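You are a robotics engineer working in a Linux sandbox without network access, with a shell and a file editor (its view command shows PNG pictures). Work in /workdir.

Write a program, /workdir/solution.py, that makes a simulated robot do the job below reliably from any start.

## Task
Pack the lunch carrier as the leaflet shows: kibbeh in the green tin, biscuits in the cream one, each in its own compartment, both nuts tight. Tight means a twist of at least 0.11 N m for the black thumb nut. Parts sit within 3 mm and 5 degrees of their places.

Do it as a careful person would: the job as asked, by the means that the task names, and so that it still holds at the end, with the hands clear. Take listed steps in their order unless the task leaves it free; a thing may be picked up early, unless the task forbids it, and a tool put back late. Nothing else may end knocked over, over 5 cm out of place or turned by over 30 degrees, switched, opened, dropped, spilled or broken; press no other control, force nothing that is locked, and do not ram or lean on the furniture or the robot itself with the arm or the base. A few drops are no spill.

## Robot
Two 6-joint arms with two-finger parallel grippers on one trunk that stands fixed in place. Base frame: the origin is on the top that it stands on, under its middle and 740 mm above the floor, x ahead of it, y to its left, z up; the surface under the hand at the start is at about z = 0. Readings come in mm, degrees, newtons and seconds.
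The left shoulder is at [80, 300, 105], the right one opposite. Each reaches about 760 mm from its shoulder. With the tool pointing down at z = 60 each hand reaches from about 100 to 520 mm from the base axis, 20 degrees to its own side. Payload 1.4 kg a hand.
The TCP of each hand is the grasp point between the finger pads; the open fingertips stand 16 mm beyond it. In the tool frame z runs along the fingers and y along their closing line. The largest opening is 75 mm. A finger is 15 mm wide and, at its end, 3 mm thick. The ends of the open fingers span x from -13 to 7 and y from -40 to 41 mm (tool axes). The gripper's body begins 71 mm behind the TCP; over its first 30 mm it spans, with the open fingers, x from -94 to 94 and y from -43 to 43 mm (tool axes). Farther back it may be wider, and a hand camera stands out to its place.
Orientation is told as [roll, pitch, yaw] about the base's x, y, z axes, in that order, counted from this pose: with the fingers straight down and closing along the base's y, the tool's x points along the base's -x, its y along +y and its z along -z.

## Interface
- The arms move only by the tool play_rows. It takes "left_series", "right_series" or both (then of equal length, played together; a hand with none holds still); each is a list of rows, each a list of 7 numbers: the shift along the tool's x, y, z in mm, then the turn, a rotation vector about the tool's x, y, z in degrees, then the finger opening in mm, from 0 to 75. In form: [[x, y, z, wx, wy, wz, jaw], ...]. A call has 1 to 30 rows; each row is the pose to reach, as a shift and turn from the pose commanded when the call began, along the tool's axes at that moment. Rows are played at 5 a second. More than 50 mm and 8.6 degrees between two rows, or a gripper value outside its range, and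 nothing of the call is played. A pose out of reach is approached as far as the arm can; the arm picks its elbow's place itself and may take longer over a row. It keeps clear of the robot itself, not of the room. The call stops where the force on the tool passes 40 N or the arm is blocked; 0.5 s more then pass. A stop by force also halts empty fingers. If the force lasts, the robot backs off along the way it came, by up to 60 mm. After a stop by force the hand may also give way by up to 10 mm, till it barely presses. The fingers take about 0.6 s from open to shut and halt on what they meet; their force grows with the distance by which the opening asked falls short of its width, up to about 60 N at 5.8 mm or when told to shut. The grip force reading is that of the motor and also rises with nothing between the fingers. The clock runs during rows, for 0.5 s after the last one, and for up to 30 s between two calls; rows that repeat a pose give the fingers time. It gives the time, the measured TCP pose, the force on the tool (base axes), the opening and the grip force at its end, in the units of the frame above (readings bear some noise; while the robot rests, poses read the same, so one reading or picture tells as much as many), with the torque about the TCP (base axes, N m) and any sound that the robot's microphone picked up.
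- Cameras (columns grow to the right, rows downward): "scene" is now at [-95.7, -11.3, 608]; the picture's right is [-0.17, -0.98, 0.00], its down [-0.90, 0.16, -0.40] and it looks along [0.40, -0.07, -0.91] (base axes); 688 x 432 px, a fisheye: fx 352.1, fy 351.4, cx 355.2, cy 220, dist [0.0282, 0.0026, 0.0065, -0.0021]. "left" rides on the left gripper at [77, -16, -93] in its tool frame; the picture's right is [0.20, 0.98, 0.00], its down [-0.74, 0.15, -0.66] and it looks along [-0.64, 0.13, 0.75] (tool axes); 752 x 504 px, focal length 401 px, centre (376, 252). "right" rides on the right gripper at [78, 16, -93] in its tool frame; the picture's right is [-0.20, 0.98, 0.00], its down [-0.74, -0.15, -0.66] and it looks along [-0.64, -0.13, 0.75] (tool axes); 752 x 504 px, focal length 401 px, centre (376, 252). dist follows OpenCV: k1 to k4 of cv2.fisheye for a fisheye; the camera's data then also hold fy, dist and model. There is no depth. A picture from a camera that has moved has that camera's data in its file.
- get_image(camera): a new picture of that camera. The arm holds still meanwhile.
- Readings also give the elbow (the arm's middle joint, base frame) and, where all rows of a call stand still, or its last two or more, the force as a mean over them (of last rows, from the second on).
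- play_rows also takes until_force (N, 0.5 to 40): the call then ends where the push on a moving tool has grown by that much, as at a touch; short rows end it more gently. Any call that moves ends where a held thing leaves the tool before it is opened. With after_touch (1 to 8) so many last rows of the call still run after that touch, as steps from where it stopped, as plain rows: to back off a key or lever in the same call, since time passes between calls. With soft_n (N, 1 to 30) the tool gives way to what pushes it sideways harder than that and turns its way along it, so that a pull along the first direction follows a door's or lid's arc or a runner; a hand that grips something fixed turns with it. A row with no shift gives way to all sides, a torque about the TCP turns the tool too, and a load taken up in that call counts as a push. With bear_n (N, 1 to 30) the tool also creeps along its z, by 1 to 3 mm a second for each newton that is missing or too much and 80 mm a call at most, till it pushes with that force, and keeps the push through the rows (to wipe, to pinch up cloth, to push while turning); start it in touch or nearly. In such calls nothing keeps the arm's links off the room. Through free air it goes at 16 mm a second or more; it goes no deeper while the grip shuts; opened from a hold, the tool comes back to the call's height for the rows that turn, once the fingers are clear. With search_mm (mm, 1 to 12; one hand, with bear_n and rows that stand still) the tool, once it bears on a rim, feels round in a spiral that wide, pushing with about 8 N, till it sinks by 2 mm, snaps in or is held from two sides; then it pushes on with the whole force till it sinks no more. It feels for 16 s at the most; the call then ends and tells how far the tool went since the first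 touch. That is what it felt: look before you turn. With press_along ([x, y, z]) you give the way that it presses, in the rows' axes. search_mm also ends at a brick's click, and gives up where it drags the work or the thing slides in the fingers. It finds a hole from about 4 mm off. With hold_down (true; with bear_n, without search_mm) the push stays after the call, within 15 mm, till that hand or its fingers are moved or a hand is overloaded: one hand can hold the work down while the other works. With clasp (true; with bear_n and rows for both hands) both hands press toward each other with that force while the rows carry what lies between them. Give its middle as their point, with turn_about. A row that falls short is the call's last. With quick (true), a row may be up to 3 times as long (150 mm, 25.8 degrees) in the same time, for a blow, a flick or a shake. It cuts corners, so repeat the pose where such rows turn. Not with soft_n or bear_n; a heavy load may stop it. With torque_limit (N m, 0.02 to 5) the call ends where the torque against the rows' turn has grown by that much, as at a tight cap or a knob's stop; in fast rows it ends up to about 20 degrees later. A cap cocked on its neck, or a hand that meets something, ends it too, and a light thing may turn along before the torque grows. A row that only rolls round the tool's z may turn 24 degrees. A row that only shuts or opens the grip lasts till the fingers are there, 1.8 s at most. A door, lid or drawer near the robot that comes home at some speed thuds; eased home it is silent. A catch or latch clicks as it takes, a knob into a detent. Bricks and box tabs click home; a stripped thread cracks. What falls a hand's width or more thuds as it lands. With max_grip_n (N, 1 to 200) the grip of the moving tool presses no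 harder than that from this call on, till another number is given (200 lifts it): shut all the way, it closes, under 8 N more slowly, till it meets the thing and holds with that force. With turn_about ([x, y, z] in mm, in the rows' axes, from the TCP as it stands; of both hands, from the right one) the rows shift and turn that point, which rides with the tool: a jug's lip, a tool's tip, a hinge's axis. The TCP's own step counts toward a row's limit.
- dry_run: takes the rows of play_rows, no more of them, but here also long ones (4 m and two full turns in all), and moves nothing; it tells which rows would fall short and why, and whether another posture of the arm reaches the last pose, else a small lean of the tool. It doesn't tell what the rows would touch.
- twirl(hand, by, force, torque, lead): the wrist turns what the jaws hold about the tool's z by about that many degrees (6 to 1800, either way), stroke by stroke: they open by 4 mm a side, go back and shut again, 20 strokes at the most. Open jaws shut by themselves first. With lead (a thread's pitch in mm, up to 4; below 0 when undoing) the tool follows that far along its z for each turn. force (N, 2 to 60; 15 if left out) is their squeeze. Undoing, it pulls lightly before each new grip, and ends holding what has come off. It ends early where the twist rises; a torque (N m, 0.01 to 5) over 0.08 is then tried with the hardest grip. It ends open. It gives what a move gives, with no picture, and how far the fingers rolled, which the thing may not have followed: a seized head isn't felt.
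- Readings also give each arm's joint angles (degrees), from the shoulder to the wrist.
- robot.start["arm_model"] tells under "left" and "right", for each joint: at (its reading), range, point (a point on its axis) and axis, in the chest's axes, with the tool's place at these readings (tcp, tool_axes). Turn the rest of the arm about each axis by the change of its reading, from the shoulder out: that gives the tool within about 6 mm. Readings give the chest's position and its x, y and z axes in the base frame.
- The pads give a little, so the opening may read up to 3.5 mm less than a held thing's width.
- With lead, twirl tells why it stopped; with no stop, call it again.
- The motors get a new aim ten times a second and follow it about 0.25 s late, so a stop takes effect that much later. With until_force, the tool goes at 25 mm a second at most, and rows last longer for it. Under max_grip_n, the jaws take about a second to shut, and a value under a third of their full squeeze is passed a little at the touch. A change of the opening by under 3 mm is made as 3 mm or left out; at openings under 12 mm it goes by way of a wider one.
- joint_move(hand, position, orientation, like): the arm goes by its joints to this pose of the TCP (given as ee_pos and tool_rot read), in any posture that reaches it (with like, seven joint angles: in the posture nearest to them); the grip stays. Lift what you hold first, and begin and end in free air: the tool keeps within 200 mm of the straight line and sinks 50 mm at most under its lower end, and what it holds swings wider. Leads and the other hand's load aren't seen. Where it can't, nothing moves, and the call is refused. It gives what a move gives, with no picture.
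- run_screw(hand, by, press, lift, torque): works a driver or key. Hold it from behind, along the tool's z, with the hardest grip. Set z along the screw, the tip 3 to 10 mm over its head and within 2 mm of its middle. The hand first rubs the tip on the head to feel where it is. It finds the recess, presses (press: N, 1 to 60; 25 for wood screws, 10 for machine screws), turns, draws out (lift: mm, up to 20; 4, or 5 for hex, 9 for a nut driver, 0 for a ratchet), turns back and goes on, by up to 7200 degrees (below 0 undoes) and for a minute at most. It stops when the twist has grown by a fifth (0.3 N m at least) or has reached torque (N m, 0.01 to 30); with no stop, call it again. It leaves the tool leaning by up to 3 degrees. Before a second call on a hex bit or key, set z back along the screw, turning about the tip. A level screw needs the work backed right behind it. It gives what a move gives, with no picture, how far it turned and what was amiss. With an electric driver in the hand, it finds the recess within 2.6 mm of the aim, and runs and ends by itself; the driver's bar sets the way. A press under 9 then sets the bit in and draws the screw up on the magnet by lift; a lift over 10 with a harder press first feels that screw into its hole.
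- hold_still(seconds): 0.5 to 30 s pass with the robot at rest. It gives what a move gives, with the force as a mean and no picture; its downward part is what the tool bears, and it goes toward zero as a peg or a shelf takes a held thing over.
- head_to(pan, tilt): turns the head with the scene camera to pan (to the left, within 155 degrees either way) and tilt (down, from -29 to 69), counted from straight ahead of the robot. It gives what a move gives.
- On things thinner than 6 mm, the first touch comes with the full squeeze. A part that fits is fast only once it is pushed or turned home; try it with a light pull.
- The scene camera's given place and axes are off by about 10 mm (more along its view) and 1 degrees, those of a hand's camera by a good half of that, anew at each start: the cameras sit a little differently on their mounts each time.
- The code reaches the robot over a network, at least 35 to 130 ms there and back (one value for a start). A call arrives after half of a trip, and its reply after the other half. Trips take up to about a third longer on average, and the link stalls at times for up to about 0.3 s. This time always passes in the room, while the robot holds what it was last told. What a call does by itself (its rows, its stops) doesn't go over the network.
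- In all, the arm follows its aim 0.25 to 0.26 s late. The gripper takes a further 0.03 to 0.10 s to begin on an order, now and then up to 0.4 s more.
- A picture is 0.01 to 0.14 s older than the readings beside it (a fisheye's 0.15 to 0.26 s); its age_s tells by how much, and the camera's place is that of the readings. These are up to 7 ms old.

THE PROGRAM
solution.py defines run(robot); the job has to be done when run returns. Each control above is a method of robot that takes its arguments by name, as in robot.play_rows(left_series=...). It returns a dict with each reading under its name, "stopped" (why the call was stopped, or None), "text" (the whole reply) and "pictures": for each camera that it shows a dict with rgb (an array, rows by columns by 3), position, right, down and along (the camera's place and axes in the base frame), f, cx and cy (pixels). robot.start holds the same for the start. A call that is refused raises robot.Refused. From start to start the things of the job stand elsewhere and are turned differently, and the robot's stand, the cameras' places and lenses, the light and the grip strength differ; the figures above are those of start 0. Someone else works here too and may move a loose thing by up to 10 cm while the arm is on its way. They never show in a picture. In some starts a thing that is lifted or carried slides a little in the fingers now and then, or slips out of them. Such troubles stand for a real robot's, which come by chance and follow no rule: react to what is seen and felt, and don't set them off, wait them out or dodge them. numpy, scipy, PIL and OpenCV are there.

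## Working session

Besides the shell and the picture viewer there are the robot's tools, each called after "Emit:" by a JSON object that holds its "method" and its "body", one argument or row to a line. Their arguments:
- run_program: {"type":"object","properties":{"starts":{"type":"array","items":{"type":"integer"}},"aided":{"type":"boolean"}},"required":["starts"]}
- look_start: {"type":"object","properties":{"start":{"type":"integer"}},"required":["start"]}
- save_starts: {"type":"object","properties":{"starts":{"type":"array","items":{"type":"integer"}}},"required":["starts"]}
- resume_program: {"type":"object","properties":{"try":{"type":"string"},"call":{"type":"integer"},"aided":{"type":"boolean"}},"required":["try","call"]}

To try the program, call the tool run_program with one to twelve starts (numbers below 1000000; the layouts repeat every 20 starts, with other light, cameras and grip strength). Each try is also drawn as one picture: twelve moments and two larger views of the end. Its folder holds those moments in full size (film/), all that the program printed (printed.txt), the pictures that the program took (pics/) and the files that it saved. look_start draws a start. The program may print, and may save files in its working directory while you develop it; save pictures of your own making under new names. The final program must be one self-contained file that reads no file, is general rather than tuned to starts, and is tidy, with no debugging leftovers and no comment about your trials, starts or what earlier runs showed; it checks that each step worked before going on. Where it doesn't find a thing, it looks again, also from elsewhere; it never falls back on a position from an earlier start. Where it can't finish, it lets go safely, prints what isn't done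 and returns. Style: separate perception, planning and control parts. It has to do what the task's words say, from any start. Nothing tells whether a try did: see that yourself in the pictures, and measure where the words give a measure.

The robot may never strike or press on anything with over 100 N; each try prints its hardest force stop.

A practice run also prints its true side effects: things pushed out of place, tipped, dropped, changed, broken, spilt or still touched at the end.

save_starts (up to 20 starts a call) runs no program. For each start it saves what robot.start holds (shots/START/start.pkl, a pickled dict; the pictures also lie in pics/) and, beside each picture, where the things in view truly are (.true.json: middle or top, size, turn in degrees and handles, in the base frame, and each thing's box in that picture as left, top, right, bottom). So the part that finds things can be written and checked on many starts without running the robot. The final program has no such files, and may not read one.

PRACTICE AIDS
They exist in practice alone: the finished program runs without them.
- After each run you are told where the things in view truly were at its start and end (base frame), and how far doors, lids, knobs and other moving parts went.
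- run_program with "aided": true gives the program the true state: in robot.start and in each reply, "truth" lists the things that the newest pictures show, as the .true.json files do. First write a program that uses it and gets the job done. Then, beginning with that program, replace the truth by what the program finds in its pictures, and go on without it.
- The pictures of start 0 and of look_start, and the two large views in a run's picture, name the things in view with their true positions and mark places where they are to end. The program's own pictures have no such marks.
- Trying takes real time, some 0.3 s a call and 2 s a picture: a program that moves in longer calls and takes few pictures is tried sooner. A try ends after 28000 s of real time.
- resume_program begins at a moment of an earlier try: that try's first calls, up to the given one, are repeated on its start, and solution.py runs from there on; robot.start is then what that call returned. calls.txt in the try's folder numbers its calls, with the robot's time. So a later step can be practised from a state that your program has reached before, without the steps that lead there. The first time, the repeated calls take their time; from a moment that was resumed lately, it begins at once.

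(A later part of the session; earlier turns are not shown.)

```bash
cd /workdir; cat src/d_survey.py src/e_calibration.py
```

```text
# ======================================================================================
# Perception: finding things on the table
# ======================================================================================

def wood_among(tints):
    """The wood's tint in one picture's light."""
    warm = (tints[:, 1] > 0.08) & (tints[:, 1] < 0.35) & (tints[:, 2] > 0.2)
    return np.median(tints[warm], 0).astype(np.float32) if warm.sum() > 50 else np.float32([4.9, 0.19, 0.36])


def likeness(kind, colours, wood):
    return np.exp(-0.5 * length((tint_of(colours) - wood - kind.tint) / kind.leeway) ** 2)


def disc(radius):
    cells = np.arange(-int(radius / Overhead.CELL), int(radius / Overhead.CELL) + 1) * Overhead.CELL
    return (np.hypot(*np.meshgrid(cells, cells)) <= radius).astype(np.uint8)


class Overhead:
    """A picture redrawn as a map of the table: rows run along x, columns along y."""

    CELL = 3.0
    PLACES = np.stack(np.meshgrid(np.arange(-130, 640, CELL), np.arange(-690, 690, CELL), indexing="ij"), -1)

    def __init__(self, picture):
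        self.picture = picture
        self.seen = self.shown(12)
        self.seen &= length(self.points(0) - picture.eye) < 4.0 * picture.eye[2]
        tints = tint_of(self.colours(0))
        self.wood = wood_among(tints[self.seen])
        self.tints = cv2.blur(tints - self.wood, (2, 2))
        bleached = np.clip(self.tints[..., :1], 0, 0.6) * [0.15, -0.12, -0.12]
        self.wooden = self.seen & np.all(np.abs(self.tints - bleached) < [0.75, 0.14, 0.15], -1)

    def points(self, height):
        return np.dstack([self.PLACES, np.full(self.PLACES.shape[:2], height)])

    def shown(self, height, things=()):
        return self.picture.shows(self.points(height).reshape(-1, 3), things).reshape(self.PLACES.shape[:2])

    def colours(self, height):
        return self.picture.sample(self.picture.rgb, self.picture.project(self.points(height)))

    def mean_over(self, values, kernel):
        """The mean of the values that are in view, under a kernel around each cell."""
        kernel = kernel.astype(np.float32)
        total, area = (cv2.filter2D((layer * self.seen).astype(np.float32), -1, kernel) for layer in (values, 1.0))
        return total / np.maximum(area, 0.4 * kernel.sum())

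    def candidates(self, kind):
        """Places where the kind's colour stands out amid wood, the clearest first."""
        colours = self.colours(kind.patch[0, 2] + 4)
        alike = likeness(kind, colours, self.wood)
        if kind.small:
            ground = cv2.medianBlur(colours.astype(np.uint8), 27).astype(np.float32)
            alike *= np.clip((tint_of(colours) - tint_of(ground)) @ kind.contrast, 0, 1)
        inner, outer = kind.spot
        ring = disc(outer + 12)
        ring -= np.pad(disc(outer), (len(ring) - len(disc(outer))) // 2)
        scores = self.mean_over(alike, disc(inner)) - self.mean_over(alike, ring)
        scores *= np.clip(self.mean_over(self.wooden, ring) / 0.55, 0, 1) ** 2 * self.seen
        peaks = (scores > 0.1) & (scores >= cv2.dilate(scores, disc(outer)))
        order = np.argsort(-scores[peaks])
        return list(zip(self.PLACES[peaks][order], scores[peaks][order]))

    def boards(self):
        """Where the wood is the paler one of the boards."""
        paleness = cv2.GaussianBlur(self.tints @ np.float32([0.15, -1, -0.5]), (0, 0), 1.5)
        values = paleness[self.wooden & (self.PLACES[..., 0] > 100)]
        split = values.mean()
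        for _ in range(8):
            split = (np.median(values[values < split]) + np.median(values[values >= split])) / 2
        return paleness > split


def has_its_colour(picture, thing):
    points = apply(thing.pose, thing.kind.patch)
    points = points[picture.shows(points)]
    if len(points) == 0:
        return True
    colour = np.median(picture.sample(picture.rgb, picture.project(points)[None])[0], 0)
    return likeness(thing.kind, colour, wood_among(tint_of(picture.rgb[::6, ::6].reshape(-1, 3)))) > 0.002


def share_in_view(picture, thing, others=()):
    return picture.shows(apply(thing.pose, thing.shape.cloud[::4]), others).mean()


def resting(kind, middle, tilt=0.0, yaw=0.0, ground=4.0):
    """A thing of this kind that lies with its middle above a point."""
    thing = Thing(kind, pose_of(about_z(yaw) @ about_y(tilt)))
    thing.pose = shift(middle[0] - thing.middle[0], middle[1] - thing.middle[1], ground - thing.bottom) @ thing.pose
    return thing


def level(thing):
    """Takes a thing that seems all but upright as upright."""
    if tilt_of(thing.pose) < (8 if thing.kind.small else 2):
        thing.pose = upright(thing.middle - about_z(yaw_of(thing.pose)) @ thing.shape.middle, yaw_of(thing.pose))


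def fit_either_way(picture, thing, doubt, others):
    """Fits one thing; a tin, whose dividers look the same after a quarter turn, is also tried so."""
    result = fit(picture, [thing], doubt, others=others)
    if thing.shape is GREEN_TIN.shape:
        twin = Thing(thing.kind, thing.pose @ upright((0, 0, 0), 90))
        rival = refine(picture, [twin], [twin.pose], doubt, others)
        if rival.overall > result.overall:
            thing.pose, result = twin.pose, rival
    return result


def identify(picture, kind, middle, spread, tilts=(0,), ground=(4.0, 4.0), others=()):
    """The best fit of a kind near a place, among the ways in which it may lie, and its match."""
    found = []
    for tilt in tilts:
        thing = resting(kind, middle, tilt, ground=ground[0])
        yaw = 72.0 if tilt == 90 else 1.0 if kind.round else 36.0
        doubt = doubt_of([spread, spread, ground[1], 2, 2, yaw])
        result = fit_either_way(picture, thing, doubt, others)
        thing.doubt = result.doubt
        found.append((result.overall - 0.06 * (tilt > 0) if result.evidence[0] > 3 else 0.0, thing))
    return max(found, key=lambda pair: pair[0])


@dataclass(eq=False)
class Seat:
    """A part's place in the frame's axes, the height at which it begins to go in, and who sits there."""
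    kind: Kind
    pose: np.ndarray
    entry: float
    thing: Thing = None


class Carrier:
    """The frame with the parts that have been put on it."""

    PLAY = {KIBBEH: (2, 2, 1, 2, 2, 1), BISCUIT: (2, 2, 1, 2, 2, 1), HANDLE: (0.4, 0.4, 0.5, 4, 0.3, 0.3),
            NUT: (0.3, 0.3, 2, 1, 1, 1), LID: (0.5, 0.5, 0.3, 0.3, 0.3, 1)}
    TIN_PLAY = (0.5, 0.5, 0.2, 0.15, 0.15, 0.4)

    def __init__(self, frame):
        self.frame = frame
        quarters = list(itertools.product((23, -23), (23, -23)))
        self.seats = [Seat(GREEN_TIN, shift(z=8), 90), *[Seat(KIBBEH, shift(x, y, 12), 48) for x, y in quarters],
                      Seat(CREAM_TIN, shift(z=48), 90), *[Seat(BISCUIT, shift(x, y, 52), 88) for x, y in quarters],
                      Seat(LID, shift(z=82), 88), Seat(HANDLE, shift(z=LID_TOP), POST_TOP),
                      *[Seat(NUT, shift(end * POST_X, 0, THREAD_START), POST_TOP) for end in ENDS]]

    @property
    def things(self):
        return [self.frame] + [seat.thing for seat in self.seats if seat.thing]

    def free_seats(self, kind):
        return [seat for seat in self.seats if seat.kind is kind and not seat.thing]

    def arrange(self):
        for seat in self.seats:
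            if seat.thing:
                seat.thing.pose = self.frame.pose @ seat.pose

    def loosen(self, spread=3.0):
        """Forgets the fine measurements, which hold only for the posture in which they were taken."""
        self.frame.pose = upright(self.frame.pose[:3, 3] * [1, 1, 0], yaw_of(self.frame.pose))
        self.frame.doubt = doubt_of([spread, spread, 1.5, 0.5, 0.5, spread / 2])
        self.arrange()

    def measure(self, picture, others=(), unsure=None):
        """Fits the whole stack, and tells whether it is there; the part in the unsure seat may be well off."""
        self.arrange()
        before = self.frame.pose
        seats = [seat for seat in self.seats if seat.thing]
        play = [doubt_of((3, 3, 3, 2, 2, 1) if seat is unsure else self.PLAY.get(seat.kind, self.TIN_PLAY),
                         self.frame.pose[:3, :3]) for seat in seats]
        result = fit(picture, self.things, self.frame.doubt + STEP_DOUBT, play, others)
        if result.overall < 0.35:
            self.frame.pose = before
            self.arrange()
            return False
        self.frame.doubt = result.doubt[:6, :6]
        return True

    def local(self, pose):
        return inverse(self.frame.pose) @ pose

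    def accept(self, seat):
        """Whether the part that was just measured in a seat sits well; if not, the seat is free again."""
        local = self.local(seat.thing.pose)
        error = local[:3, 3] - seat.pose[:3, 3]
        food = seat.kind in (KIBBEH, BISCUIT)
        if length(error[:2]) > (9 if food else 3) or error[2] > (4 if food else 2.5):
            seat.thing = None
        elif food:
            seat.pose = shift(*error[:2]) @ seat.pose
        return seat.thing is not None


STEP_DOUBT = doubt_of([0.5, 0.5, 0.5, 0.2, 0.2, 0.2])
TRIP_DOUBT = doubt_of([4, 4, 2, 1.5, 1.5, 1.5])


class Scene:
    """What is known to be on the table."""

    def __init__(self):
        self.loose = []
        self.held = None
        self.carrier = None
        self.mistakes = []
        self.overhead = None
        self.clutter = np.zeros((0, 3))

    @property
    def things(self):
        return self.loose + ([self.held] if self.held else []) + (self.carrier.things if self.carrier else [])

    def loose_ones(self, kind):
        return [thing for thing in self.loose if thing.kind is kind]

    def lacking(self, kind):
        return kind.count - sum(thing.kind is kind for thing in self.things)

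    def near(self, place, radius, without=None):
        return [thing for thing in self.things if thing is not without
                and length(thing.middle[:2] - place[:2]) < radius + thing.shape.radius]

    def taken(self, place, margin):
        """Whether a known thing stands at this place."""
        column = np.array([(*place[:2], z) for z in (8, 14, 20, 30, 50)])
        return any(thing.shape.distance(apply(inverse(thing.pose), column)).min() < margin
                   for thing in self.near(place, margin))

    def discover(self, picture, kinds=KINDS, overhead=None):
        """Adds the things that a picture shows, of the kinds of which some are not accounted for."""
        close = picture.distortion is None
        for kind in kinds:
            if self.lacking(kind) <= 0:
                continue
            overhead = overhead or Overhead(picture)
            found = []
            for place, score in overhead.candidates(kind)[:kind.count + 4]:
                if self.taken(place, 6):
                    continue
                match, thing = identify(picture, kind, place, 4 if close else 5, others=self.near(place, 120))
                errors = sum(other is kind and length(where - thing.middle) < 25 for other, where in self.mistakes)
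                if match > 0.45 and has_its_colour(picture, thing) and share_in_view(picture, thing) > 0.6:
                    found.append((score * match ** 2 * 0.3 ** errors, thing))
            for merit, thing in sorted(found, key=lambda pair: -pair[0]):
                if merit > 0.06 and self.lacking(kind) > 0 and not self.taken(thing.middle, 8):
                    self.add(thing)

    def add(self, thing):
        if thing.kind is FRAME:
            self.carrier = Carrier(thing)
            self.carrier.loosen()
        else:
            self.loose.append(thing)

    def take(self, thing):
        self.loose.remove(thing)
        self.held = thing

    def follow_held(self, picture, tool):
        """Measures the held thing, which may have slid or turned between the pads; False if it is not there."""
        held = self.held
        arm = lever(held.pose[:3, 3] - tool[:3, 3])
        result = fit(picture, [held], arm @ doubt_of([2, 0.7, 2, 1.5, 4, 1.5], tool[:3, :3]) @ arm.T)
        return result.overall > 0.55

    def follow(self, picture, thing, slack=TRIP_DOUBT):
        """Measures a loose thing anew; False, and nothing changed, if it is not where it was."""
        before = thing.pose
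        others = self.near(thing.middle, 100, thing)
        if slack is TRIP_DOUBT:
            result = fit_either_way(picture, thing, thing.doubt + slack, others)
        else:
            result = fit(picture, [thing], thing.doubt + slack, others=others)
        if result.overall < 0.42 or not has_its_colour(picture, thing):
            thing.pose = before
            return False
        thing.doubt = result.doubt
        level(thing)
        return True

    def examine(self, picture, thing):
        """Measures a loose thing from close by, and finds out how it lies."""
        if len(thing.kind.tilts) == 1:
            return self.follow(picture, thing)
        ground = (thing.bottom, np.sqrt(thing.doubt[2, 2] + 4))
        match, found = identify(picture, thing.kind, thing.middle, 5, thing.kind.tilts, ground,
                                self.near(thing.middle, 100, thing))
        if match < 0.42 or not has_its_colour(picture, found):
            return False
        thing.pose, thing.doubt = found.pose, found.doubt
        level(thing)
        return True

    def update(self, picture, target):
        """Brings the target and its neighbours up to date; False if the target is not there."""
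        there = self.examine(picture, target)
        if not there:
            self.mistakes.append((target.kind, target.middle))
            self.loose.remove(target)
        for thing in self.near(target.middle, 70, target):
            if (thing in self.loose and share_in_view(picture, thing, self.near(thing.middle, 100, thing)) > 0.9
                    and not self.follow(picture, thing)):
                self.loose.remove(thing)
        self.discover(picture)
        return there

    def map_clutter(self, overhead):
        """Whatever is neither wood nor a known thing stands in the way; the white leaflet leans back."""
        self.overhead = overhead
        other = (overhead.shown(0, self.things) & overhead.seen & ~overhead.wooden).astype(np.uint8)
        other = cv2.morphologyEx(cv2.morphologyEx(other, cv2.MORPH_CLOSE, disc(4)), cv2.MORPH_OPEN, disc(24))
        ahead = (overhead.PLACES[..., 0] > 400) & (np.abs(overhead.PLACES[..., 1]) < 480)
        white = other & ahead & (overhead.tints[..., 0] > 0.25) & (overhead.tints[..., 2] < -0.2)
        count, labels, stats, _ = cv2.connectedComponentsWithStats(white.astype(np.uint8))
        heights = 55.0 * other
        if count > 1:
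            leaflet = np.maximum.accumulate(labels == 1 + stats[1:, cv2.CC_STAT_AREA].argmax(), axis=0)
            heights = np.where(leaflet, 1.9 * overhead.CELL * np.cumsum(leaflet, axis=0), heights)
        points = np.dstack([overhead.PLACES, heights])[::2, ::4].reshape(-1, 3)
        self.clutter = points[points[:, 2] > 0]

    def obstacles(self, without=None):
        return np.concatenate([self.clutter, FIXTURES] + [apply(thing.pose, thing.shape.cloud) for thing in self.things
                                                          if thing is not without and thing is not self.held])

    def free_spots(self, radius, without=None):
        """Points, well apart, on the table or on a board, that have level bare wood all round."""
        overhead = self.overhead
        places = overhead.PLACES
        bare = overhead.wooden.copy()
        if without is not None:
            bare |= length(places - without.middle[:2]) < without.shape.radius + 15
        on_board = overhead.mean_over(overhead.boards(), disc(radius + 8))
        free = (overhead.mean_over(bare, disc(radius + 8)) > 0.93) & (np.abs(on_board - 0.5) > 0.38)
        vacant = np.ones(bare.shape, np.uint8)
        cells = np.round((self.obstacles(without)[:, :2] - places[0, 0]) / overhead.CELL).astype(int)
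        vacant[tuple(cells.clip(0, np.array(bare.shape) - 1).T)] = 0
        room = cv2.distanceTransform(vacant, cv2.DIST_L2, 5) * overhead.CELL
        free &= overhead.seen & (room > radius + 12) & (places[..., 0] > 80)
        spots = []
        for cell in np.argwhere(free)[np.argsort(-room[free])][::3]:
            place = places[tuple(cell)]
            if all(length(place - spot[:2]) > 45 for spot in spots):
                spots.append(np.array([*place, BOARD_HEIGHT * (on_board[tuple(cell)] > 0.5)]))
        return spots


# ======================================================================================
# Perception: finding the robot's own errors
# ======================================================================================

class FingerOutline:
    """The edges of the two fingers, in the axes of the hand camera as it was designed."""

    OUTER = [((5.72, 23.89, -52.58), (5.84, 10.03, -19.77)), ((5.63, 8.32, -16.61), (5.45, 4.27, 5.8)),
             ((4.42, 1.7, 14.77), (4.42, 0.7, 14.77))]
    INNER = [((1.36, 0.1, 13.74), (-5.55, 0.14, 13.77)), ((-14, -0.02, 4.9), (-53.37, 2.56, -38.7))]
    radius = 60.0

    def __init__(self, side, gap):
        rows = []
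        for line, end in itertools.product(self.OUTER + (self.INNER if gap > 50 else []), ENDS):
            start, stop = apply(inverse(nominal_camera_mount(side)), (np.array(line) + [0, gap / 2, 0]) * [1, end, 1])
            count = int(np.ceil(length(stop - start) / 2))
            rows += [(start + (index + 0.5) / count * (stop - start), (stop - start) / count) for index in range(count)]
        self.points, self.stretches = np.array(rows).transpose(1, 0, 2)
        self.middle = self.points.mean(0)

    def edges_seen_from(self, eye):
        return self.points - self.middle, self.stretches, np.ones(len(self.points), bool)

    def hides(self, eye, points, grow):
        return np.zeros(len(points), bool)


@dataclass
class Shot:
    """A hand camera's picture with the readings beside it."""
    data: dict
    reading: np.ndarray
    gap: float


class Calibration:
    """One arm's errors: the zeros of its joints, the place of its stand and the seat of its camera."""

    SIZES = np.array([0.5, 0.5, 0.5, 1.5, 1.5, 3.0, 4.0, 4.0, 4.0])
    MOUNT_DOUBT = doubt_of([4, 4, 8, 0.4, 0.4, 0.4])

    def __init__(self, side):
        self.side = side
        self.kinematics = Kinematics(side)
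        self.errors = np.zeros(len(self.SIZES))
        self.mount = nominal_camera_mount(side)
        self.home = None

    def pose_at(self, joints):
        """Where the tool truly is when the joints read this."""
        return shift(*self.errors[6:]) @ self.kinematics.forward(joints + self.errors[:6])

    def joints_for(self, pose):
        joints = self.kinematics.solve(shift(*-self.errors[6:]) @ pose)
        return None if joints is None else joints - self.errors[:6]

    def true_pose(self, reading):
        return self.pose_at(self.kinematics.solve(reading))

    def picture(self, shot):
        tool = self.true_pose(shot.reading)
        data = dict(shot.data, cx=shot.data["cx"] - 0.5, cy=shot.data["cy"] - 0.5)
        return Picture(data, tool @ self.mount, [(finger_shape(round(shot.gap)), tool)])

    def fit_mount(self, shots):
        """Finds the camera's seat from where it sees the fingers."""
        views = []
        for shot in shots:
            picture = self.picture(shot)
            picture.pose, picture.blockers = np.eye(4), []
            outline = FingerOutline(self.side, shot.gap)
            views.append((picture, Thing(types.SimpleNamespace(shape=outline), shift(*outline.middle))))
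        guesses = []
        for picture, fingers in views[:5]:
            arm = lever(fingers.shape.middle)
            fit(picture, [fingers], arm @ self.MOUNT_DOUBT @ arm.T)
            guesses.append(untwist(fingers.pose @ shift(*-fingers.shape.middle)))
        error = np.median(guesses, 0)
        for reach in (4, 3, 2):
            stiffness, pull = np.linalg.inv(self.MOUNT_DOUBT), np.zeros(6)
            for picture, fingers in views:
                fingers.pose = twist(error) @ shift(*fingers.shape.middle)
                arm = lever(fingers.shape.middle)
                doubt = arm @ self.MOUNT_DOUBT @ arm.T
                result = refine(picture, [fingers], [fingers.pose], doubt, reaches=(reach, reach))
                information = arm.T @ result.information @ arm * result.overall ** 2
                stiffness = stiffness + information
                pull += information @ untwist(fingers.pose @ shift(*-fingers.shape.middle))
            error = np.linalg.solve(stiffness, pull)
        self.mount = nominal_camera_mount(self.side) @ inverse(twist(error))


class Adjustment:
    """Finds the joint errors with which all sightings of the large things agree best."""

    WOBBLE = doubt_of([0.5, 0.5, 0.5, 0.25, 0.25, 0.25])

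    def __init__(self, calibrations):
        self.calibrations = calibrations
        self.sightings = []
        self.anchors = {}

    def observe(self, calibration, shot, things):
        """Fits the things that a shot shows well and solves anew; tells how many were seen."""
        picture = calibration.picture(shot)
        known = sum(sighting[0] is calibration for sighting in self.sightings)
        spread, lean = (14, 3) if known < 2 else (7, 1.5)
        before = len(self.sightings)
        for thing in things:
            if length(thing.middle - picture.eye) > 420 or share_in_view(picture, thing) < 0.7:
                continue
            seen = Thing(thing.kind, thing.pose)
            result = fit(picture, [seen], doubt_of([spread, spread, 6, lean + 1, lean + 1, 1 if thing.kind.round else 4]),
                         others=[other for other in things if other is not thing])
            if result.overall > 0.55 and has_its_colour(picture, seen):
                arm = lever(seen.pose[:3, 3] - picture.eye)
                doubt = 4 * result.doubt + arm @ self.WOBBLE @ arm.T + doubt_of([0] * 5 + [90 * thing.kind.round])
                self.sightings.append((calibration, calibration.kinematics.solve(shot.reading), thing,
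                                       inverse(picture.pose) @ seen.pose, np.linalg.inv(np.linalg.cholesky(doubt))))
                self.anchors.setdefault(thing, thing.pose)
        if len(self.sightings) > before:
            self.solve()
        return len(self.sightings) - before

    def solve(self):
        things = list(self.anchors)
        split = len(Calibration.SIZES) * len(self.calibrations)
        sizes = np.concatenate([Calibration.SIZES for _ in self.calibrations]
                               + [(20, 20, 0.2, 0.1, 0.1, 5) if thing.kind is FRAME else (20, 20, 6, 3, 3, 5)
                                  for thing in things])

        def residuals(values):
            for calibration, errors in zip(self.calibrations, values[:split].reshape(len(self.calibrations), -1)):
                calibration.errors = errors
            for thing, step in zip(things, values[split:].reshape(-1, 6)):
                thing.pose = nudged(self.anchors[thing], step)
            return np.concatenate([values / sizes] + [
                (calibration.pose_at(calibration.home) - calibration.kinematics.forward(calibration.home))[:3, 3] / 2.5
                for calibration in self.calibrations] + [
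                scale @ nudge_between(calibration.pose_at(joints) @ calibration.mount @ seen, thing.pose)
                for calibration, joints, thing, seen, scale in self.sightings])

        start = np.concatenate([calibration.errors for calibration in self.calibrations]
                               + [nudge_between(self.anchors[thing], thing.pose) for thing in things])
        residuals(least_squares(residuals, start, loss="soft_l1", f_scale=2.0, x_scale=sizes, max_nfev=15).x)
        for thing in things:
            thing.doubt = doubt_of([1.5, 1.5, 1.5, 0.5, 0.5, 0.5])


def head_correction(picture, things):
    """How the head camera truly sits, from where it sees things whose places are known."""
    copies = [Thing(thing.kind, thing.pose) for thing in things]
    arm = lever(copies[0].pose[:3, 3] - picture.eye)
    doubt = arm @ doubt_of([7, 7, 12, 0.8, 0.8, 0.8], picture.pose[:3, :3]) @ arm.T
    fit(picture, copies, doubt, [doubt_of([1, 1, 1, 0.3, 0.3, 0.5])] * (len(copies) - 1))
    return inverse(picture.pose) @ things[0].pose @ inverse(copies[0].pose) @ picture.pose
```

```bash
cd /workdir; cat src/f_planning.py src/g_control.py
```

```text
# ======================================================================================
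# Planning
# ======================================================================================

@dataclass
class Handling:
    """How the fingers take a kind of thing.

    holds are the places for the pads, as x, y and the tool's yaw in the thing's axes; tip_height is that
    of the fingertips above its underside; gaps are the least and the most that the fingers read on it;
    blindness is the cost of seating it with only one post in view.
    """
    holds: tuple
    tip_height: float
    leans: tuple
    gaps: tuple
    opening: int
    release: int
    soft: bool = False
    blindness: float = 0.0


ON_AXIS = ((0, 0, 0),)
TIN_HANDLING = Handling(((0, -20, 90), (-20, 0, 0)), 6.5, (-12, 0, 12, 24, 34), (0.8, 5), 20, 16, blindness=2.0)
FOOD_HANDLING = Handling(ON_AXIS, 7, (-20, 0, 12, 24, 34), (29, 36), 46, 40, soft=True)
HANDLING = {GREEN_TIN: TIN_HANDLING, CREAM_TIN: TIN_HANDLING, KIBBEH: FOOD_HANDLING, BISCUIT: FOOD_HANDLING,
            LID: Handling(ON_AXIS, 13, (0, 12, 24, 34), (17, 25), 44, 34, blindness=0.7),
            HANDLE: Handling(ON_AXIS, 34, (0, 12, 24, 34, 44), (12, 18), 38, 30),
            NUT: Handling(ON_AXIS, 6, (-30, -15, 0, 15, 25, 35), (22, 28), 42, 36)}
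TIPPING_LEANS = (-38, -30, -15, 0, 15, 30, 38)
PARKED = np.array([-35.0, -30, 75, 80, 90, 0])
HOVER = 9.0
STROKE_STEP = 8.0


def grasp_at(point, yaw, lean, depth=5.0):
    """The tool's pose with a point between the pads, this far beyond the TCP."""
    turn = tool_turn(yaw, lean)
    return pose_of(turn, point - depth * turn[:, 2])


@functools.lru_cache(maxsize=None)
def standing_grasps(kind):
    """The tool's poses on a thing that stands, in the thing's axes."""
    handling = HANDLING[kind]
    poses = [grasp_at(np.array([x, y, 0.0]), yaw, lean) for x, y, yaw in handling.holds for lean in handling.leans]
    return [shift(z=handling.tip_height - finger_shape(0).lowest(pose)) @ pose for pose in poses]


def lying_grasps(thing):
    """The tool's poses, in the thing's axes, that let it be tipped upright about the fingers' closing line."""
    yaws = bearing(thing.pose[:3, 2]) + np.arange(0, 360, 30 if tilt_of(thing.pose) > 150 else 180)
    waist = apply(thing.pose, [0, 0, 13.3])
    poses = [grasp_at(waist, yaw, lean, 9.0) for yaw in yaws for lean in TIPPING_LEANS]
    return [inverse(thing.pose) @ shift(z=max(thing.bottom + 3 - finger_shape(0).lowest(pose), 0)) @ pose
            for pose in poses]


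def way_to(thing, grasp):
    """The tool's poses for taking a thing: where it looks at it, where it hovers and where it grips."""
    gripping = thing.pose @ grasp
    hovering = shift(z=thing.top + 8 - finger_shape(0).lowest(gripping)) @ gripping
    return [hovering @ shift(z=-35), hovering, gripping]


def way_into(frame, seat, goal, hold):
    """The tool's poses for seating a part: where it arrives, where it hovers and where it lets go."""
    rise = seat.entry + HOVER - seat.pose[2, 3]
    return [frame.pose @ shift(z=height) @ goal @ inverse(hold) for height in (rise + 7, rise, 0)]


def segment_distance(point, start, end):
    share = np.clip((point - start) @ (end - start) / length(end - start) ** 2, 0, 1)
    return length(point - start - share * (end - start))


class Room:
    """Judges the poses of one arm by its joints' limits and by what stands in the way."""

    BULGES = (((-22, 0, -61), 114), ((85, 0, -119), 62))
    LIFTED = np.array([0.0, -12, 85, 80, 90, 0])
    LIFTS = (0.0, 0.1, 0.22, 0.4, 0.65, 1.0)

    def __init__(self, calibration, obstacles):
        self.calibration = calibration
        self.kinematics = calibration.kinematics
        self.obstacles = obstacles

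    def strain(self, poses):
        """A cost that grows toward the joints' limits and with the tool's lean."""
        margin = np.inf
        for pose in poses:
            margin = min(margin, self.kinematics.margin(self.calibration.joints_for(pose)))
            if margin < 2:
                return np.inf
        return 12 / margin + ((180 - tilt_of(poses[-1])) / 30) ** 2

    def clearance(self, joints, gap, load=None):
        """How far the hand, and its load as shape and pose in the hand, keep from everything."""
        pose = self.calibration.pose_at(joints)
        points = self.obstacles[np.all(np.abs(self.obstacles[:, :2] - pose[:2, 3]) < 230, 1)]
        shoulder, elbow = self.kinematics.joint_places(joints)[:2]
        distances = [HAND.clearance(pose, points), HAND.lowest(pose), finger_shape(gap).clearance(pose, points) + 6]
        for middle, radius in self.BULGES:
            middle = apply(self.kinematics.forward(joints), middle)
            distances.append(2 - radius + min(segment_distance(middle, shoulder, elbow),
                                              segment_distance(middle, shoulder * [1, 1, 0], shoulder) - 6.5))
        if load:
            distances.append(load[0].clearance(pose @ load[1], points))
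        return min(distances)

    def crowding(self, poses, gap, least=7.0):
        """A cost that grows as the hand comes near to things."""
        nearest = least + 18
        for pose in poses[::-1]:
            nearest = min(nearest, self.clearance(self.calibration.joints_for(pose), gap))
            if nearest < least:
                return np.inf
        return 12 / (nearest - least + 4) - 12 / 22

    def cheapest(self, options, gap):
        """The least cost, and its label, among options that each hold an extra cost, poses and a label."""
        best = (np.inf, None)
        for cost, poses, label in sorted(((extra + self.strain(poses), poses, label) for extra, poses, label in options),
                                         key=lambda option: option[0]):
            if cost >= best[0]:
                break
            best = min(best, (cost + self.crowding(poses, gap), label), key=lambda pair: pair[0])
        return best

    def route(self, start, goal, gap, load=None):
        """Postures that lead from one to another, lifted no more than is needed to keep clear; or None."""
        floor = 45.0 if load else 68.0

        def state(joints):
            pose = self.calibration.pose_at(joints)
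            lowest = min([finger_shape(gap).lowest(pose)] + ([load[0].lowest(pose @ load[1])] if load else []))
            return pose[:3, 3], np.array([self.clearance(joints, gap, load), lowest])

        ends = [(place, np.minimum(spare - 1.5, (7, floor))) for place, spare in (state(start), state(goal))]

        @functools.lru_cache(maxsize=None)
        def clear(first, second):
            first, second = np.array(first), np.array(second)
            for share in np.linspace(0, 1, 2 + int(np.abs((second - first) * [1, 1, 1, 0.6, 0.5, 0.35]).max() / 2)):
                place, spare = state(first + share * (second - first))
                needed = np.min([(20, floor)] + [least + 0.2 * length((place - end)[:2]) for end, least in ends], 0)
                if np.any(spare < needed):
                    return False
            return True

        def lifted(joints, share):
            return joints + share * (self.LIFTED - joints) * [0, 1, 1, 1, 1, 0]

        for leaving, arriving in sorted(itertools.product(self.LIFTS, self.LIFTS), key=lambda pair: sum(pair) + max(pair)):
            postures = [start, lifted(start, leaving), lifted(goal, arriving), goal]
            if all(clear(tuple(postures[leg]), tuple(postures[leg + 1])) for leg in (0, 2, 1)):
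                return postures
        return None

    def viewpoints(self, point, distances, floor):
        """Postures, with the fingertips above a height, from which the hand camera sees a point."""
        found = []
        azimuth = bearing(point - self.kinematics.base)
        for turn, lean, distance in itertools.product((0, -35, 35, -70, 70, -100, 100), (10, -10, -25, 25, 40), distances):
            pose = pose_of(tool_turn(azimuth + turn, lean))
            camera = pose @ self.calibration.mount
            pose = shift(*(point - apply(camera, distance * unit(np.array([0, -0.17, 1]))))) @ pose
            joints = self.calibration.joints_for(pose)
            if (self.kinematics.margin(joints) > 5 and finger_shape(75).lowest(pose) > floor
                    and self.clearance(joints, 75) >= 30):
                found.append(joints)
        return found


@dataclass
class Pick:
    cost: float
    side: str
    thing: Thing
    grasp: np.ndarray


@dataclass
class Threading:
    """The arm that turns a nut, its grasp, and the nut's yaws through one stroke."""
    cost: float
    side: str
    grasp: np.ndarray
    yaws: np.ndarray


class Planner:
    """Chooses arms, grasps and places from what is known of the scene."""

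    def __init__(self, scene, calibrations):
        self.scene = scene
        self.calibrations = calibrations

    def room(self, side, without=None):
        return Room(self.calibrations[side], self.scene.obstacles(without))

    def tour(self, side, start):
        """Postures, as unlike as may be, from which a hand camera sees the frame and the nearest large things."""
        room = self.room(side)
        others = sorted((thing for thing in self.scene.loose if not thing.kind.small),
                        key=lambda thing: length(thing.middle - room.kinematics.base))
        chosen = []
        for thing, count in zip([self.scene.carrier.frame, *others], (4, 2, 2)):
            views = room.viewpoints(thing.middle, (230, 290), 95)
            for _ in range(min(count, len(views))):
                chosen.append(max(views, key=lambda view: min((length((view - other) * [1, 2, 1, 1, 1, 0.6])
                                                               for other in chosen), default=0)))
        ordered = [start]
        while chosen:
            ordered.append(chosen.pop(int(np.argmin([np.abs(view - ordered[-1]).max() for view in chosen]))))
        return ordered[1:]

    def viewpoint(self, point, distances, joints):
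        """The arm and the posture with which a point is seen best, or None."""
        found = [(self.room(side).strain([self.calibrations[side].pose_at(view)]) + np.abs(view - joints[side]).max() / 200,
                  side, view) for side in SIDES for view in self.room(side).viewpoints(point, distances, 70)[:12]]
        return min(found, key=lambda option: option[0])[1:] if found else None

    def picks(self, thing, without=None, joints=None):
        """For each arm and way of holding, the best pick of a thing; joints are the arms' present ones."""
        found = {}
        gap = HANDLING[thing.kind].opening
        grasps = standing_grasps(thing.kind) if thing.standing else lying_grasps(thing)
        turns = [upright((0, 0, 0), turn) for turn in (thing.kind.turns if thing.standing else (0,))]
        for side in SIDES:
            room = self.room(side, without or thing)
            for number, grasp in enumerate(grasps):
                options = [(self.detour(side, joints, way[1]), way, turn @ grasp)
                           for turn in turns for way in [way_to(thing, turn @ grasp)]
                           if finger_shape(gap).lowest(way[-1]) > thing.bottom + 2]
                cost, chosen = room.cheapest(options, gap)
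                if chosen is not None:
                    found[side, number] = Pick(cost, side, thing, chosen)
        return found

    def detour(self, side, joints, pose):
        goal = self.calibrations[side].joints_for(pose) if joints else None
        return 0.0 if goal is None else min(np.abs(goal - joints[side]).max() / 100, 0.5)

    def seating(self, side, kind, hold):
        """The cost of seating a part that is held so, with the seat and the part's pose in the frame's axes."""
        carrier = self.scene.carrier
        options = []
        for seat, turn in itertools.product(carrier.free_seats(kind), kind.turns):
            goal = seat.pose @ upright((0, 0, 0), turn)
            way = way_into(carrier.frame, seat, goal, hold)
            across = abs(wrap(yaw_of(goal @ inverse(hold)), 180)) > 45
            if tilt_of(way[-1]) > 130:
                options.append((0.0 if across else HANDLING[kind].blindness, way, (seat, goal)))
        return self.room(side).cheapest(options, HANDLING[kind].release)

    def seatings(self, kind):
        return {(side, number): self.seating(side, kind, inverse(grasp))[0]
                for side in SIDES for number, grasp in enumerate(standing_grasps(kind))}

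    def direct_picks(self, thing, seatings, without=None, joints=None):
        """The picks of a standing thing from which it can be seated, with the cost of both."""
        return [Pick(pick.cost + seatings[key], pick.side, thing, pick.grasp)
                for key, pick in self.picks(thing, without, joints).items() if seatings[key] < np.inf]

    def next_pick(self, things, joints):
        """The best pick among things of one kind: one that leads to a seat, else one that leads nearer to it."""
        seatings = self.seatings(things[0].kind)
        picks = [pick for thing in things if thing.standing for pick in self.direct_picks(thing, seatings, None, joints)]
        if picks:
            return min(picks, key=lambda pick: pick.cost)
        picks = [pick for thing in things for pick in self.picks(thing, None, joints).values()]
        for pick in sorted(picks, key=lambda pick: pick.cost + self.least_tilt(pick) / 10):
            if self.stopover(pick.side, pick.thing, inverse(pick.grasp), seatings) is not None:
                return pick
        return None

    @staticmethod
    def least_tilt(pick):
        """How nearly upright a thing can be set down from a pick."""
        return 0.0 if pick.thing.standing else min(tilt_of(pose_of(tool_turn(0, lean)) @ inverse(pick.grasp))
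                                                   for lean in TIPPING_LEANS)

    def stopover(self, side, thing, hold, seatings=None):
        """The pose in which to set a held thing down on the table, so that it can be seated or righted from there."""
        kind = thing.kind
        seatings = seatings or self.seatings(kind)
        room = self.room(side, thing)
        reach = length(kind.shape.corners[:, :2]).max()
        found = []
        for spot in self.scene.free_spots(reach + 12 if kind.small else reach - 15, thing):
            options = {}
            for pose in self.poses_on(spot, thing, hold):
                tilt = tilt_of(pose)
                rest = 0 if tilt < 24 else 90 if abs(tilt - 90) < 22 else None
                if rest is not None and kind.shape.clearance(pose, room.obstacles) > 10:
                    yaw = bearing(pose[:3, 2]) if rest else 0.0 if kind.round else yaw_of(pose)
                    way = [shift(z=45) @ pose @ inverse(hold), pose @ inverse(hold)]
                    options.setdefault((rest, round(yaw)), []).append((abs(tilt - rest) / 20 + rest / 20, way, pose))
            for (rest, yaw), ways in options.items():
                cost, pose = room.cheapest(ways, HANDLING[kind].opening)
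                if pose is not None:
                    found.append((cost + length(spot[:2] - self.scene.carrier.frame.middle[:2]) / 100, pose,
                                  resting(kind, spot, rest, yaw, spot[2])))
        best, chosen = np.inf, None
        for cost, pose, rested in sorted(found, key=lambda option: option[0]):
            if cost + 3 > best:
                break
            onward = (self.direct_picks(rested, seatings, thing) if rested.standing else
                      [pick for pick in self.picks(rested, thing).values() if self.least_tilt(pick) < 24])
            cost += min([pick.cost for pick in onward], default=np.inf)
            if cost < best:
                best, chosen = cost, pose
        return chosen

    @staticmethod
    def poses_on(spot, thing, hold):
        """The poses that a held thing can be given just above a spot: upright, or as the tool's lean allows."""
        yaws = range(0, 360, 30)
        turns = [about_z(yaw) for yaw in yaws]
        if len(thing.kind.tilts) > 1 and not thing.standing:
            turns = [tool_turn(yaw, lean) @ hold[:3, :3] for yaw in yaws for lean in TIPPING_LEANS]
        for turn in turns:
            middle = turn @ thing.shape.middle
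            yield pose_of(turn, spot + [-middle[0], -middle[1], 1 - thing.shape.lowest(pose_of(turn))])

    def threading(self, nut):
        """The best way to turn a nut that is on its post, or None."""
        found = []
        for side, grasp in itertools.product(SIDES, standing_grasps(NUT)):
            room = self.room(side, nut)
            yaws = bearing(nut.middle - room.kinematics.base) + np.arange(120, -121, -STROKE_STEP)
            costs = []
            for yaw in yaws:
                way = [upright([*nut.pose[:2, 3], z], yaw) @ grasp for z in (THREAD_START + 26, LID_TOP + 6)]
                cost = room.strain(way)
                costs.append(cost if cost == np.inf else cost + room.crowding(way, HANDLING[NUT].release))
            off_centre = length(apply(grasp, -Kinematics.WRIST_TO_TCP)[:2])
            for count in (16, 11, 6):
                found += [Threading(max(costs[first:first + count]) + 20 / count + off_centre / 30, side, grasp,
                                    yaws[first:first + count]) for first in range(len(yaws) - count + 1)]
        best = min(found, key=lambda threading: threading.cost)
        return best if best.cost < np.inf else None


# ======================================================================================
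# Control
# ======================================================================================

class Trouble(Exception):
    """A step did not go as planned."""


class Halt(Trouble):
    """The robot ended a move early."""


class Arm:
    """Moves one arm. Poses are true ones, unless they are called readings or commands."""

    ROW = np.array([30.0, 6.5])
    ROWS_PER_CALL = 26

    def __init__(self, robot, side):
        self.robot, self.side = robot, side
        self.calibration = Calibration(side)
        self.kinematics = self.calibration.kinematics
        self.note(robot.start)
        self.command = self.reading
        self.calibration.home = self.joints
        self.jaw = 75.0
        self.hold = None

    def note(self, reply):
        roll, pitch, yaw = reply[f"{self.side}_tool_rot"]
        self.reading = pose_of(about_z(yaw) @ about_y(pitch) @ about_x(roll) @ TOOL_DOWN, reply[f"{self.side}_ee_pos"])
        self.gap = float(reply[f"{self.side}_finger_gap"])
        self.squeeze = float(reply[f"{self.side}_finger_force"])
        self.moment = float(reply[f"{self.side}_moment"][2])

    @property
    def joints(self):
        return self.kinematics.solve(self.reading)

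    @property
    def pose(self):
        return self.calibration.true_pose(self.reading)

    def reading_for(self, pose):
        joints = self.calibration.joints_for(pose)
        if joints is None:
            raise Trouble(f"the {self.side} arm does not reach that far")
        return self.kinematics.forward(joints)

    def play(self, commands, jaws=None, **options):
        """Plays commanded poses, each with an opening, and raises Halt if the robot ends them early."""
        rows = list(zip(commands, jaws or itertools.repeat(self.jaw)))
        for first in range(0, len(rows), self.ROWS_PER_CALL):
            batch = rows[first:first + self.ROWS_PER_CALL]
            series = [[*untwist(inverse(self.command) @ command).tolist(), float(jaw)] for command, jaw in batch]
            try:
                reply = self.robot.play_rows(**{f"{self.side}_series": series}, **options)
            except self.robot.Refused as refusal:
                raise Halt(str(refusal)) from refusal
            self.note(reply)
            self.command, self.jaw = batch[-1]
            reason = reply["stopped"] or next((f"{key}: {reply[key]}" for key in reply if "out of reach" in key), None)
            if reason or np.any(np.array(gap_between(self.command, self.reading)) > (15, 5)):
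                self.command = self.reading
            if reason:
                raise Halt(reason)

    def travel(self, postures, jaw=None):
        """Goes through postures, easing off and in."""
        postures = [self.kinematics.solve(self.command), *postures]
        joints = np.concatenate([np.linspace(first, second, 20) for first, second in zip(postures, postures[1:])])
        poses = [self.kinematics.forward(posture) for posture in joints]
        effort = np.cumsum([0] + [np.max(gap_between(*pair) / self.ROW) + 1e-6 for pair in zip(poses, poses[1:])])
        count = int(effort[-1]) + 3
        strides = np.minimum(np.minimum(np.arange(count), np.arange(count)[::-1]) + 1, 3)
        marks = np.cumsum(strides) / strides.sum() * effort[-1]
        rows = np.stack([np.interp(marks, effort, column) for column in joints.T], 1)
        self.play([self.kinematics.forward(row) for row in rows], [jaw] * count if jaw else None)

    def move(self, pose, step=10.0):
        """Goes a short way in a straight line, allowing for the present lag."""
        end = nudged(self.command, nudge_between(self.reading, self.reading_for(pose)))
        count = int(np.max(np.array(gap_between(self.command, end)) / (step, 4))) + 1
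        self.play([blend(self.command, end, (index + 1) / count) for index in range(count)])

    def rise(self, height):
        self.move(shift(z=height) @ self.pose)

    def descend(self, goal, step=3.0):
        """Goes down the vertical through a pose, steering by the readings; tells how far above it that ended."""
        height = self.pose[2, 3] - goal[2, 3]
        marks = [self.reading_for(shift(z=above) @ goal) for above in np.linspace(height, 0, int(abs(height) / step) + 2)]
        for here, ahead in zip(marks, marks[1:]):
            error = nudge_between(self.reading, here)
            if -error[2] > 2.4 + 0.04 * (marks[0][2, 3] - here[2, 3]):
                break
            self.play([nudged(self.command, error * [0.7, 0.7, 0, 0.7, 0.7, 0.7] + nudge_between(here, ahead))])
        return self.pose[2, 3] - goal[2, 3]

    def open(self, jaw):
        self.play([self.command], [jaw])

    def grip(self, handling):
        """Shuts the fingers; on soft things, a little more at each try until they just press."""
        if not handling.soft:
            return self.open(0)
        for jaw in np.arange(34.5, handling.gaps[0], -0.5):
            self.open(38.5)
            self.open(jaw)
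            if self.squeeze > 1.5:
                break

    def feels(self, handling):
        """Whether the fingers read as they do on such a thing."""
        return handling.gaps[0] <= self.gap <= handling.gaps[1]

    def shot(self):
        self.note(self.robot.hold_still(seconds=0.5))
        return Shot(self.robot.get_image(camera=self.side)["pictures"][self.side], self.reading, self.gap)

    def look(self):
        return self.calibration.picture(self.shot())


class Crew:
    """Both arms: one works, along clear routes, while the other is parked."""

    def __init__(self, robot, scene):
        self.arms = {side: Arm(robot, side) for side in SIDES}
        self.scene = scene
        self.planner = Planner(scene, {side: arm.calibration for side, arm in self.arms.items()})

    @property
    def joints(self):
        return {side: arm.joints for side, arm in self.arms.items()}

    def lead(self, arm, joints, jaw=None):
        load = None if arm.hold is None else (self.scene.held.shape, arm.hold)
        route = self.planner.room(arm.side).route(arm.joints, joints, round(max(jaw or 0, arm.gap)), load)
        if route is None:
            raise Trouble(f"the {arm.side} arm has no clear way")
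        arm.travel(route[1:], jaw)

    def park(self, *sides):
        for side in sides or SIDES:
            if np.abs(self.arms[side].joints - PARKED).max() > 3:
                self.lead(self.arms[side], PARKED)

    def go(self, arm, joints, jaw=None):
        self.park(*[side for side in SIDES if side != arm.side])
        self.lead(arm, joints, jaw)

    def reach(self, arm, pose, jaw=None):
        joints = arm.calibration.joints_for(pose)
        if arm.kinematics.margin(joints) < -1:
            raise Trouble(f"the {arm.side} arm does not reach that far")
        self.go(arm, joints, jaw)
```

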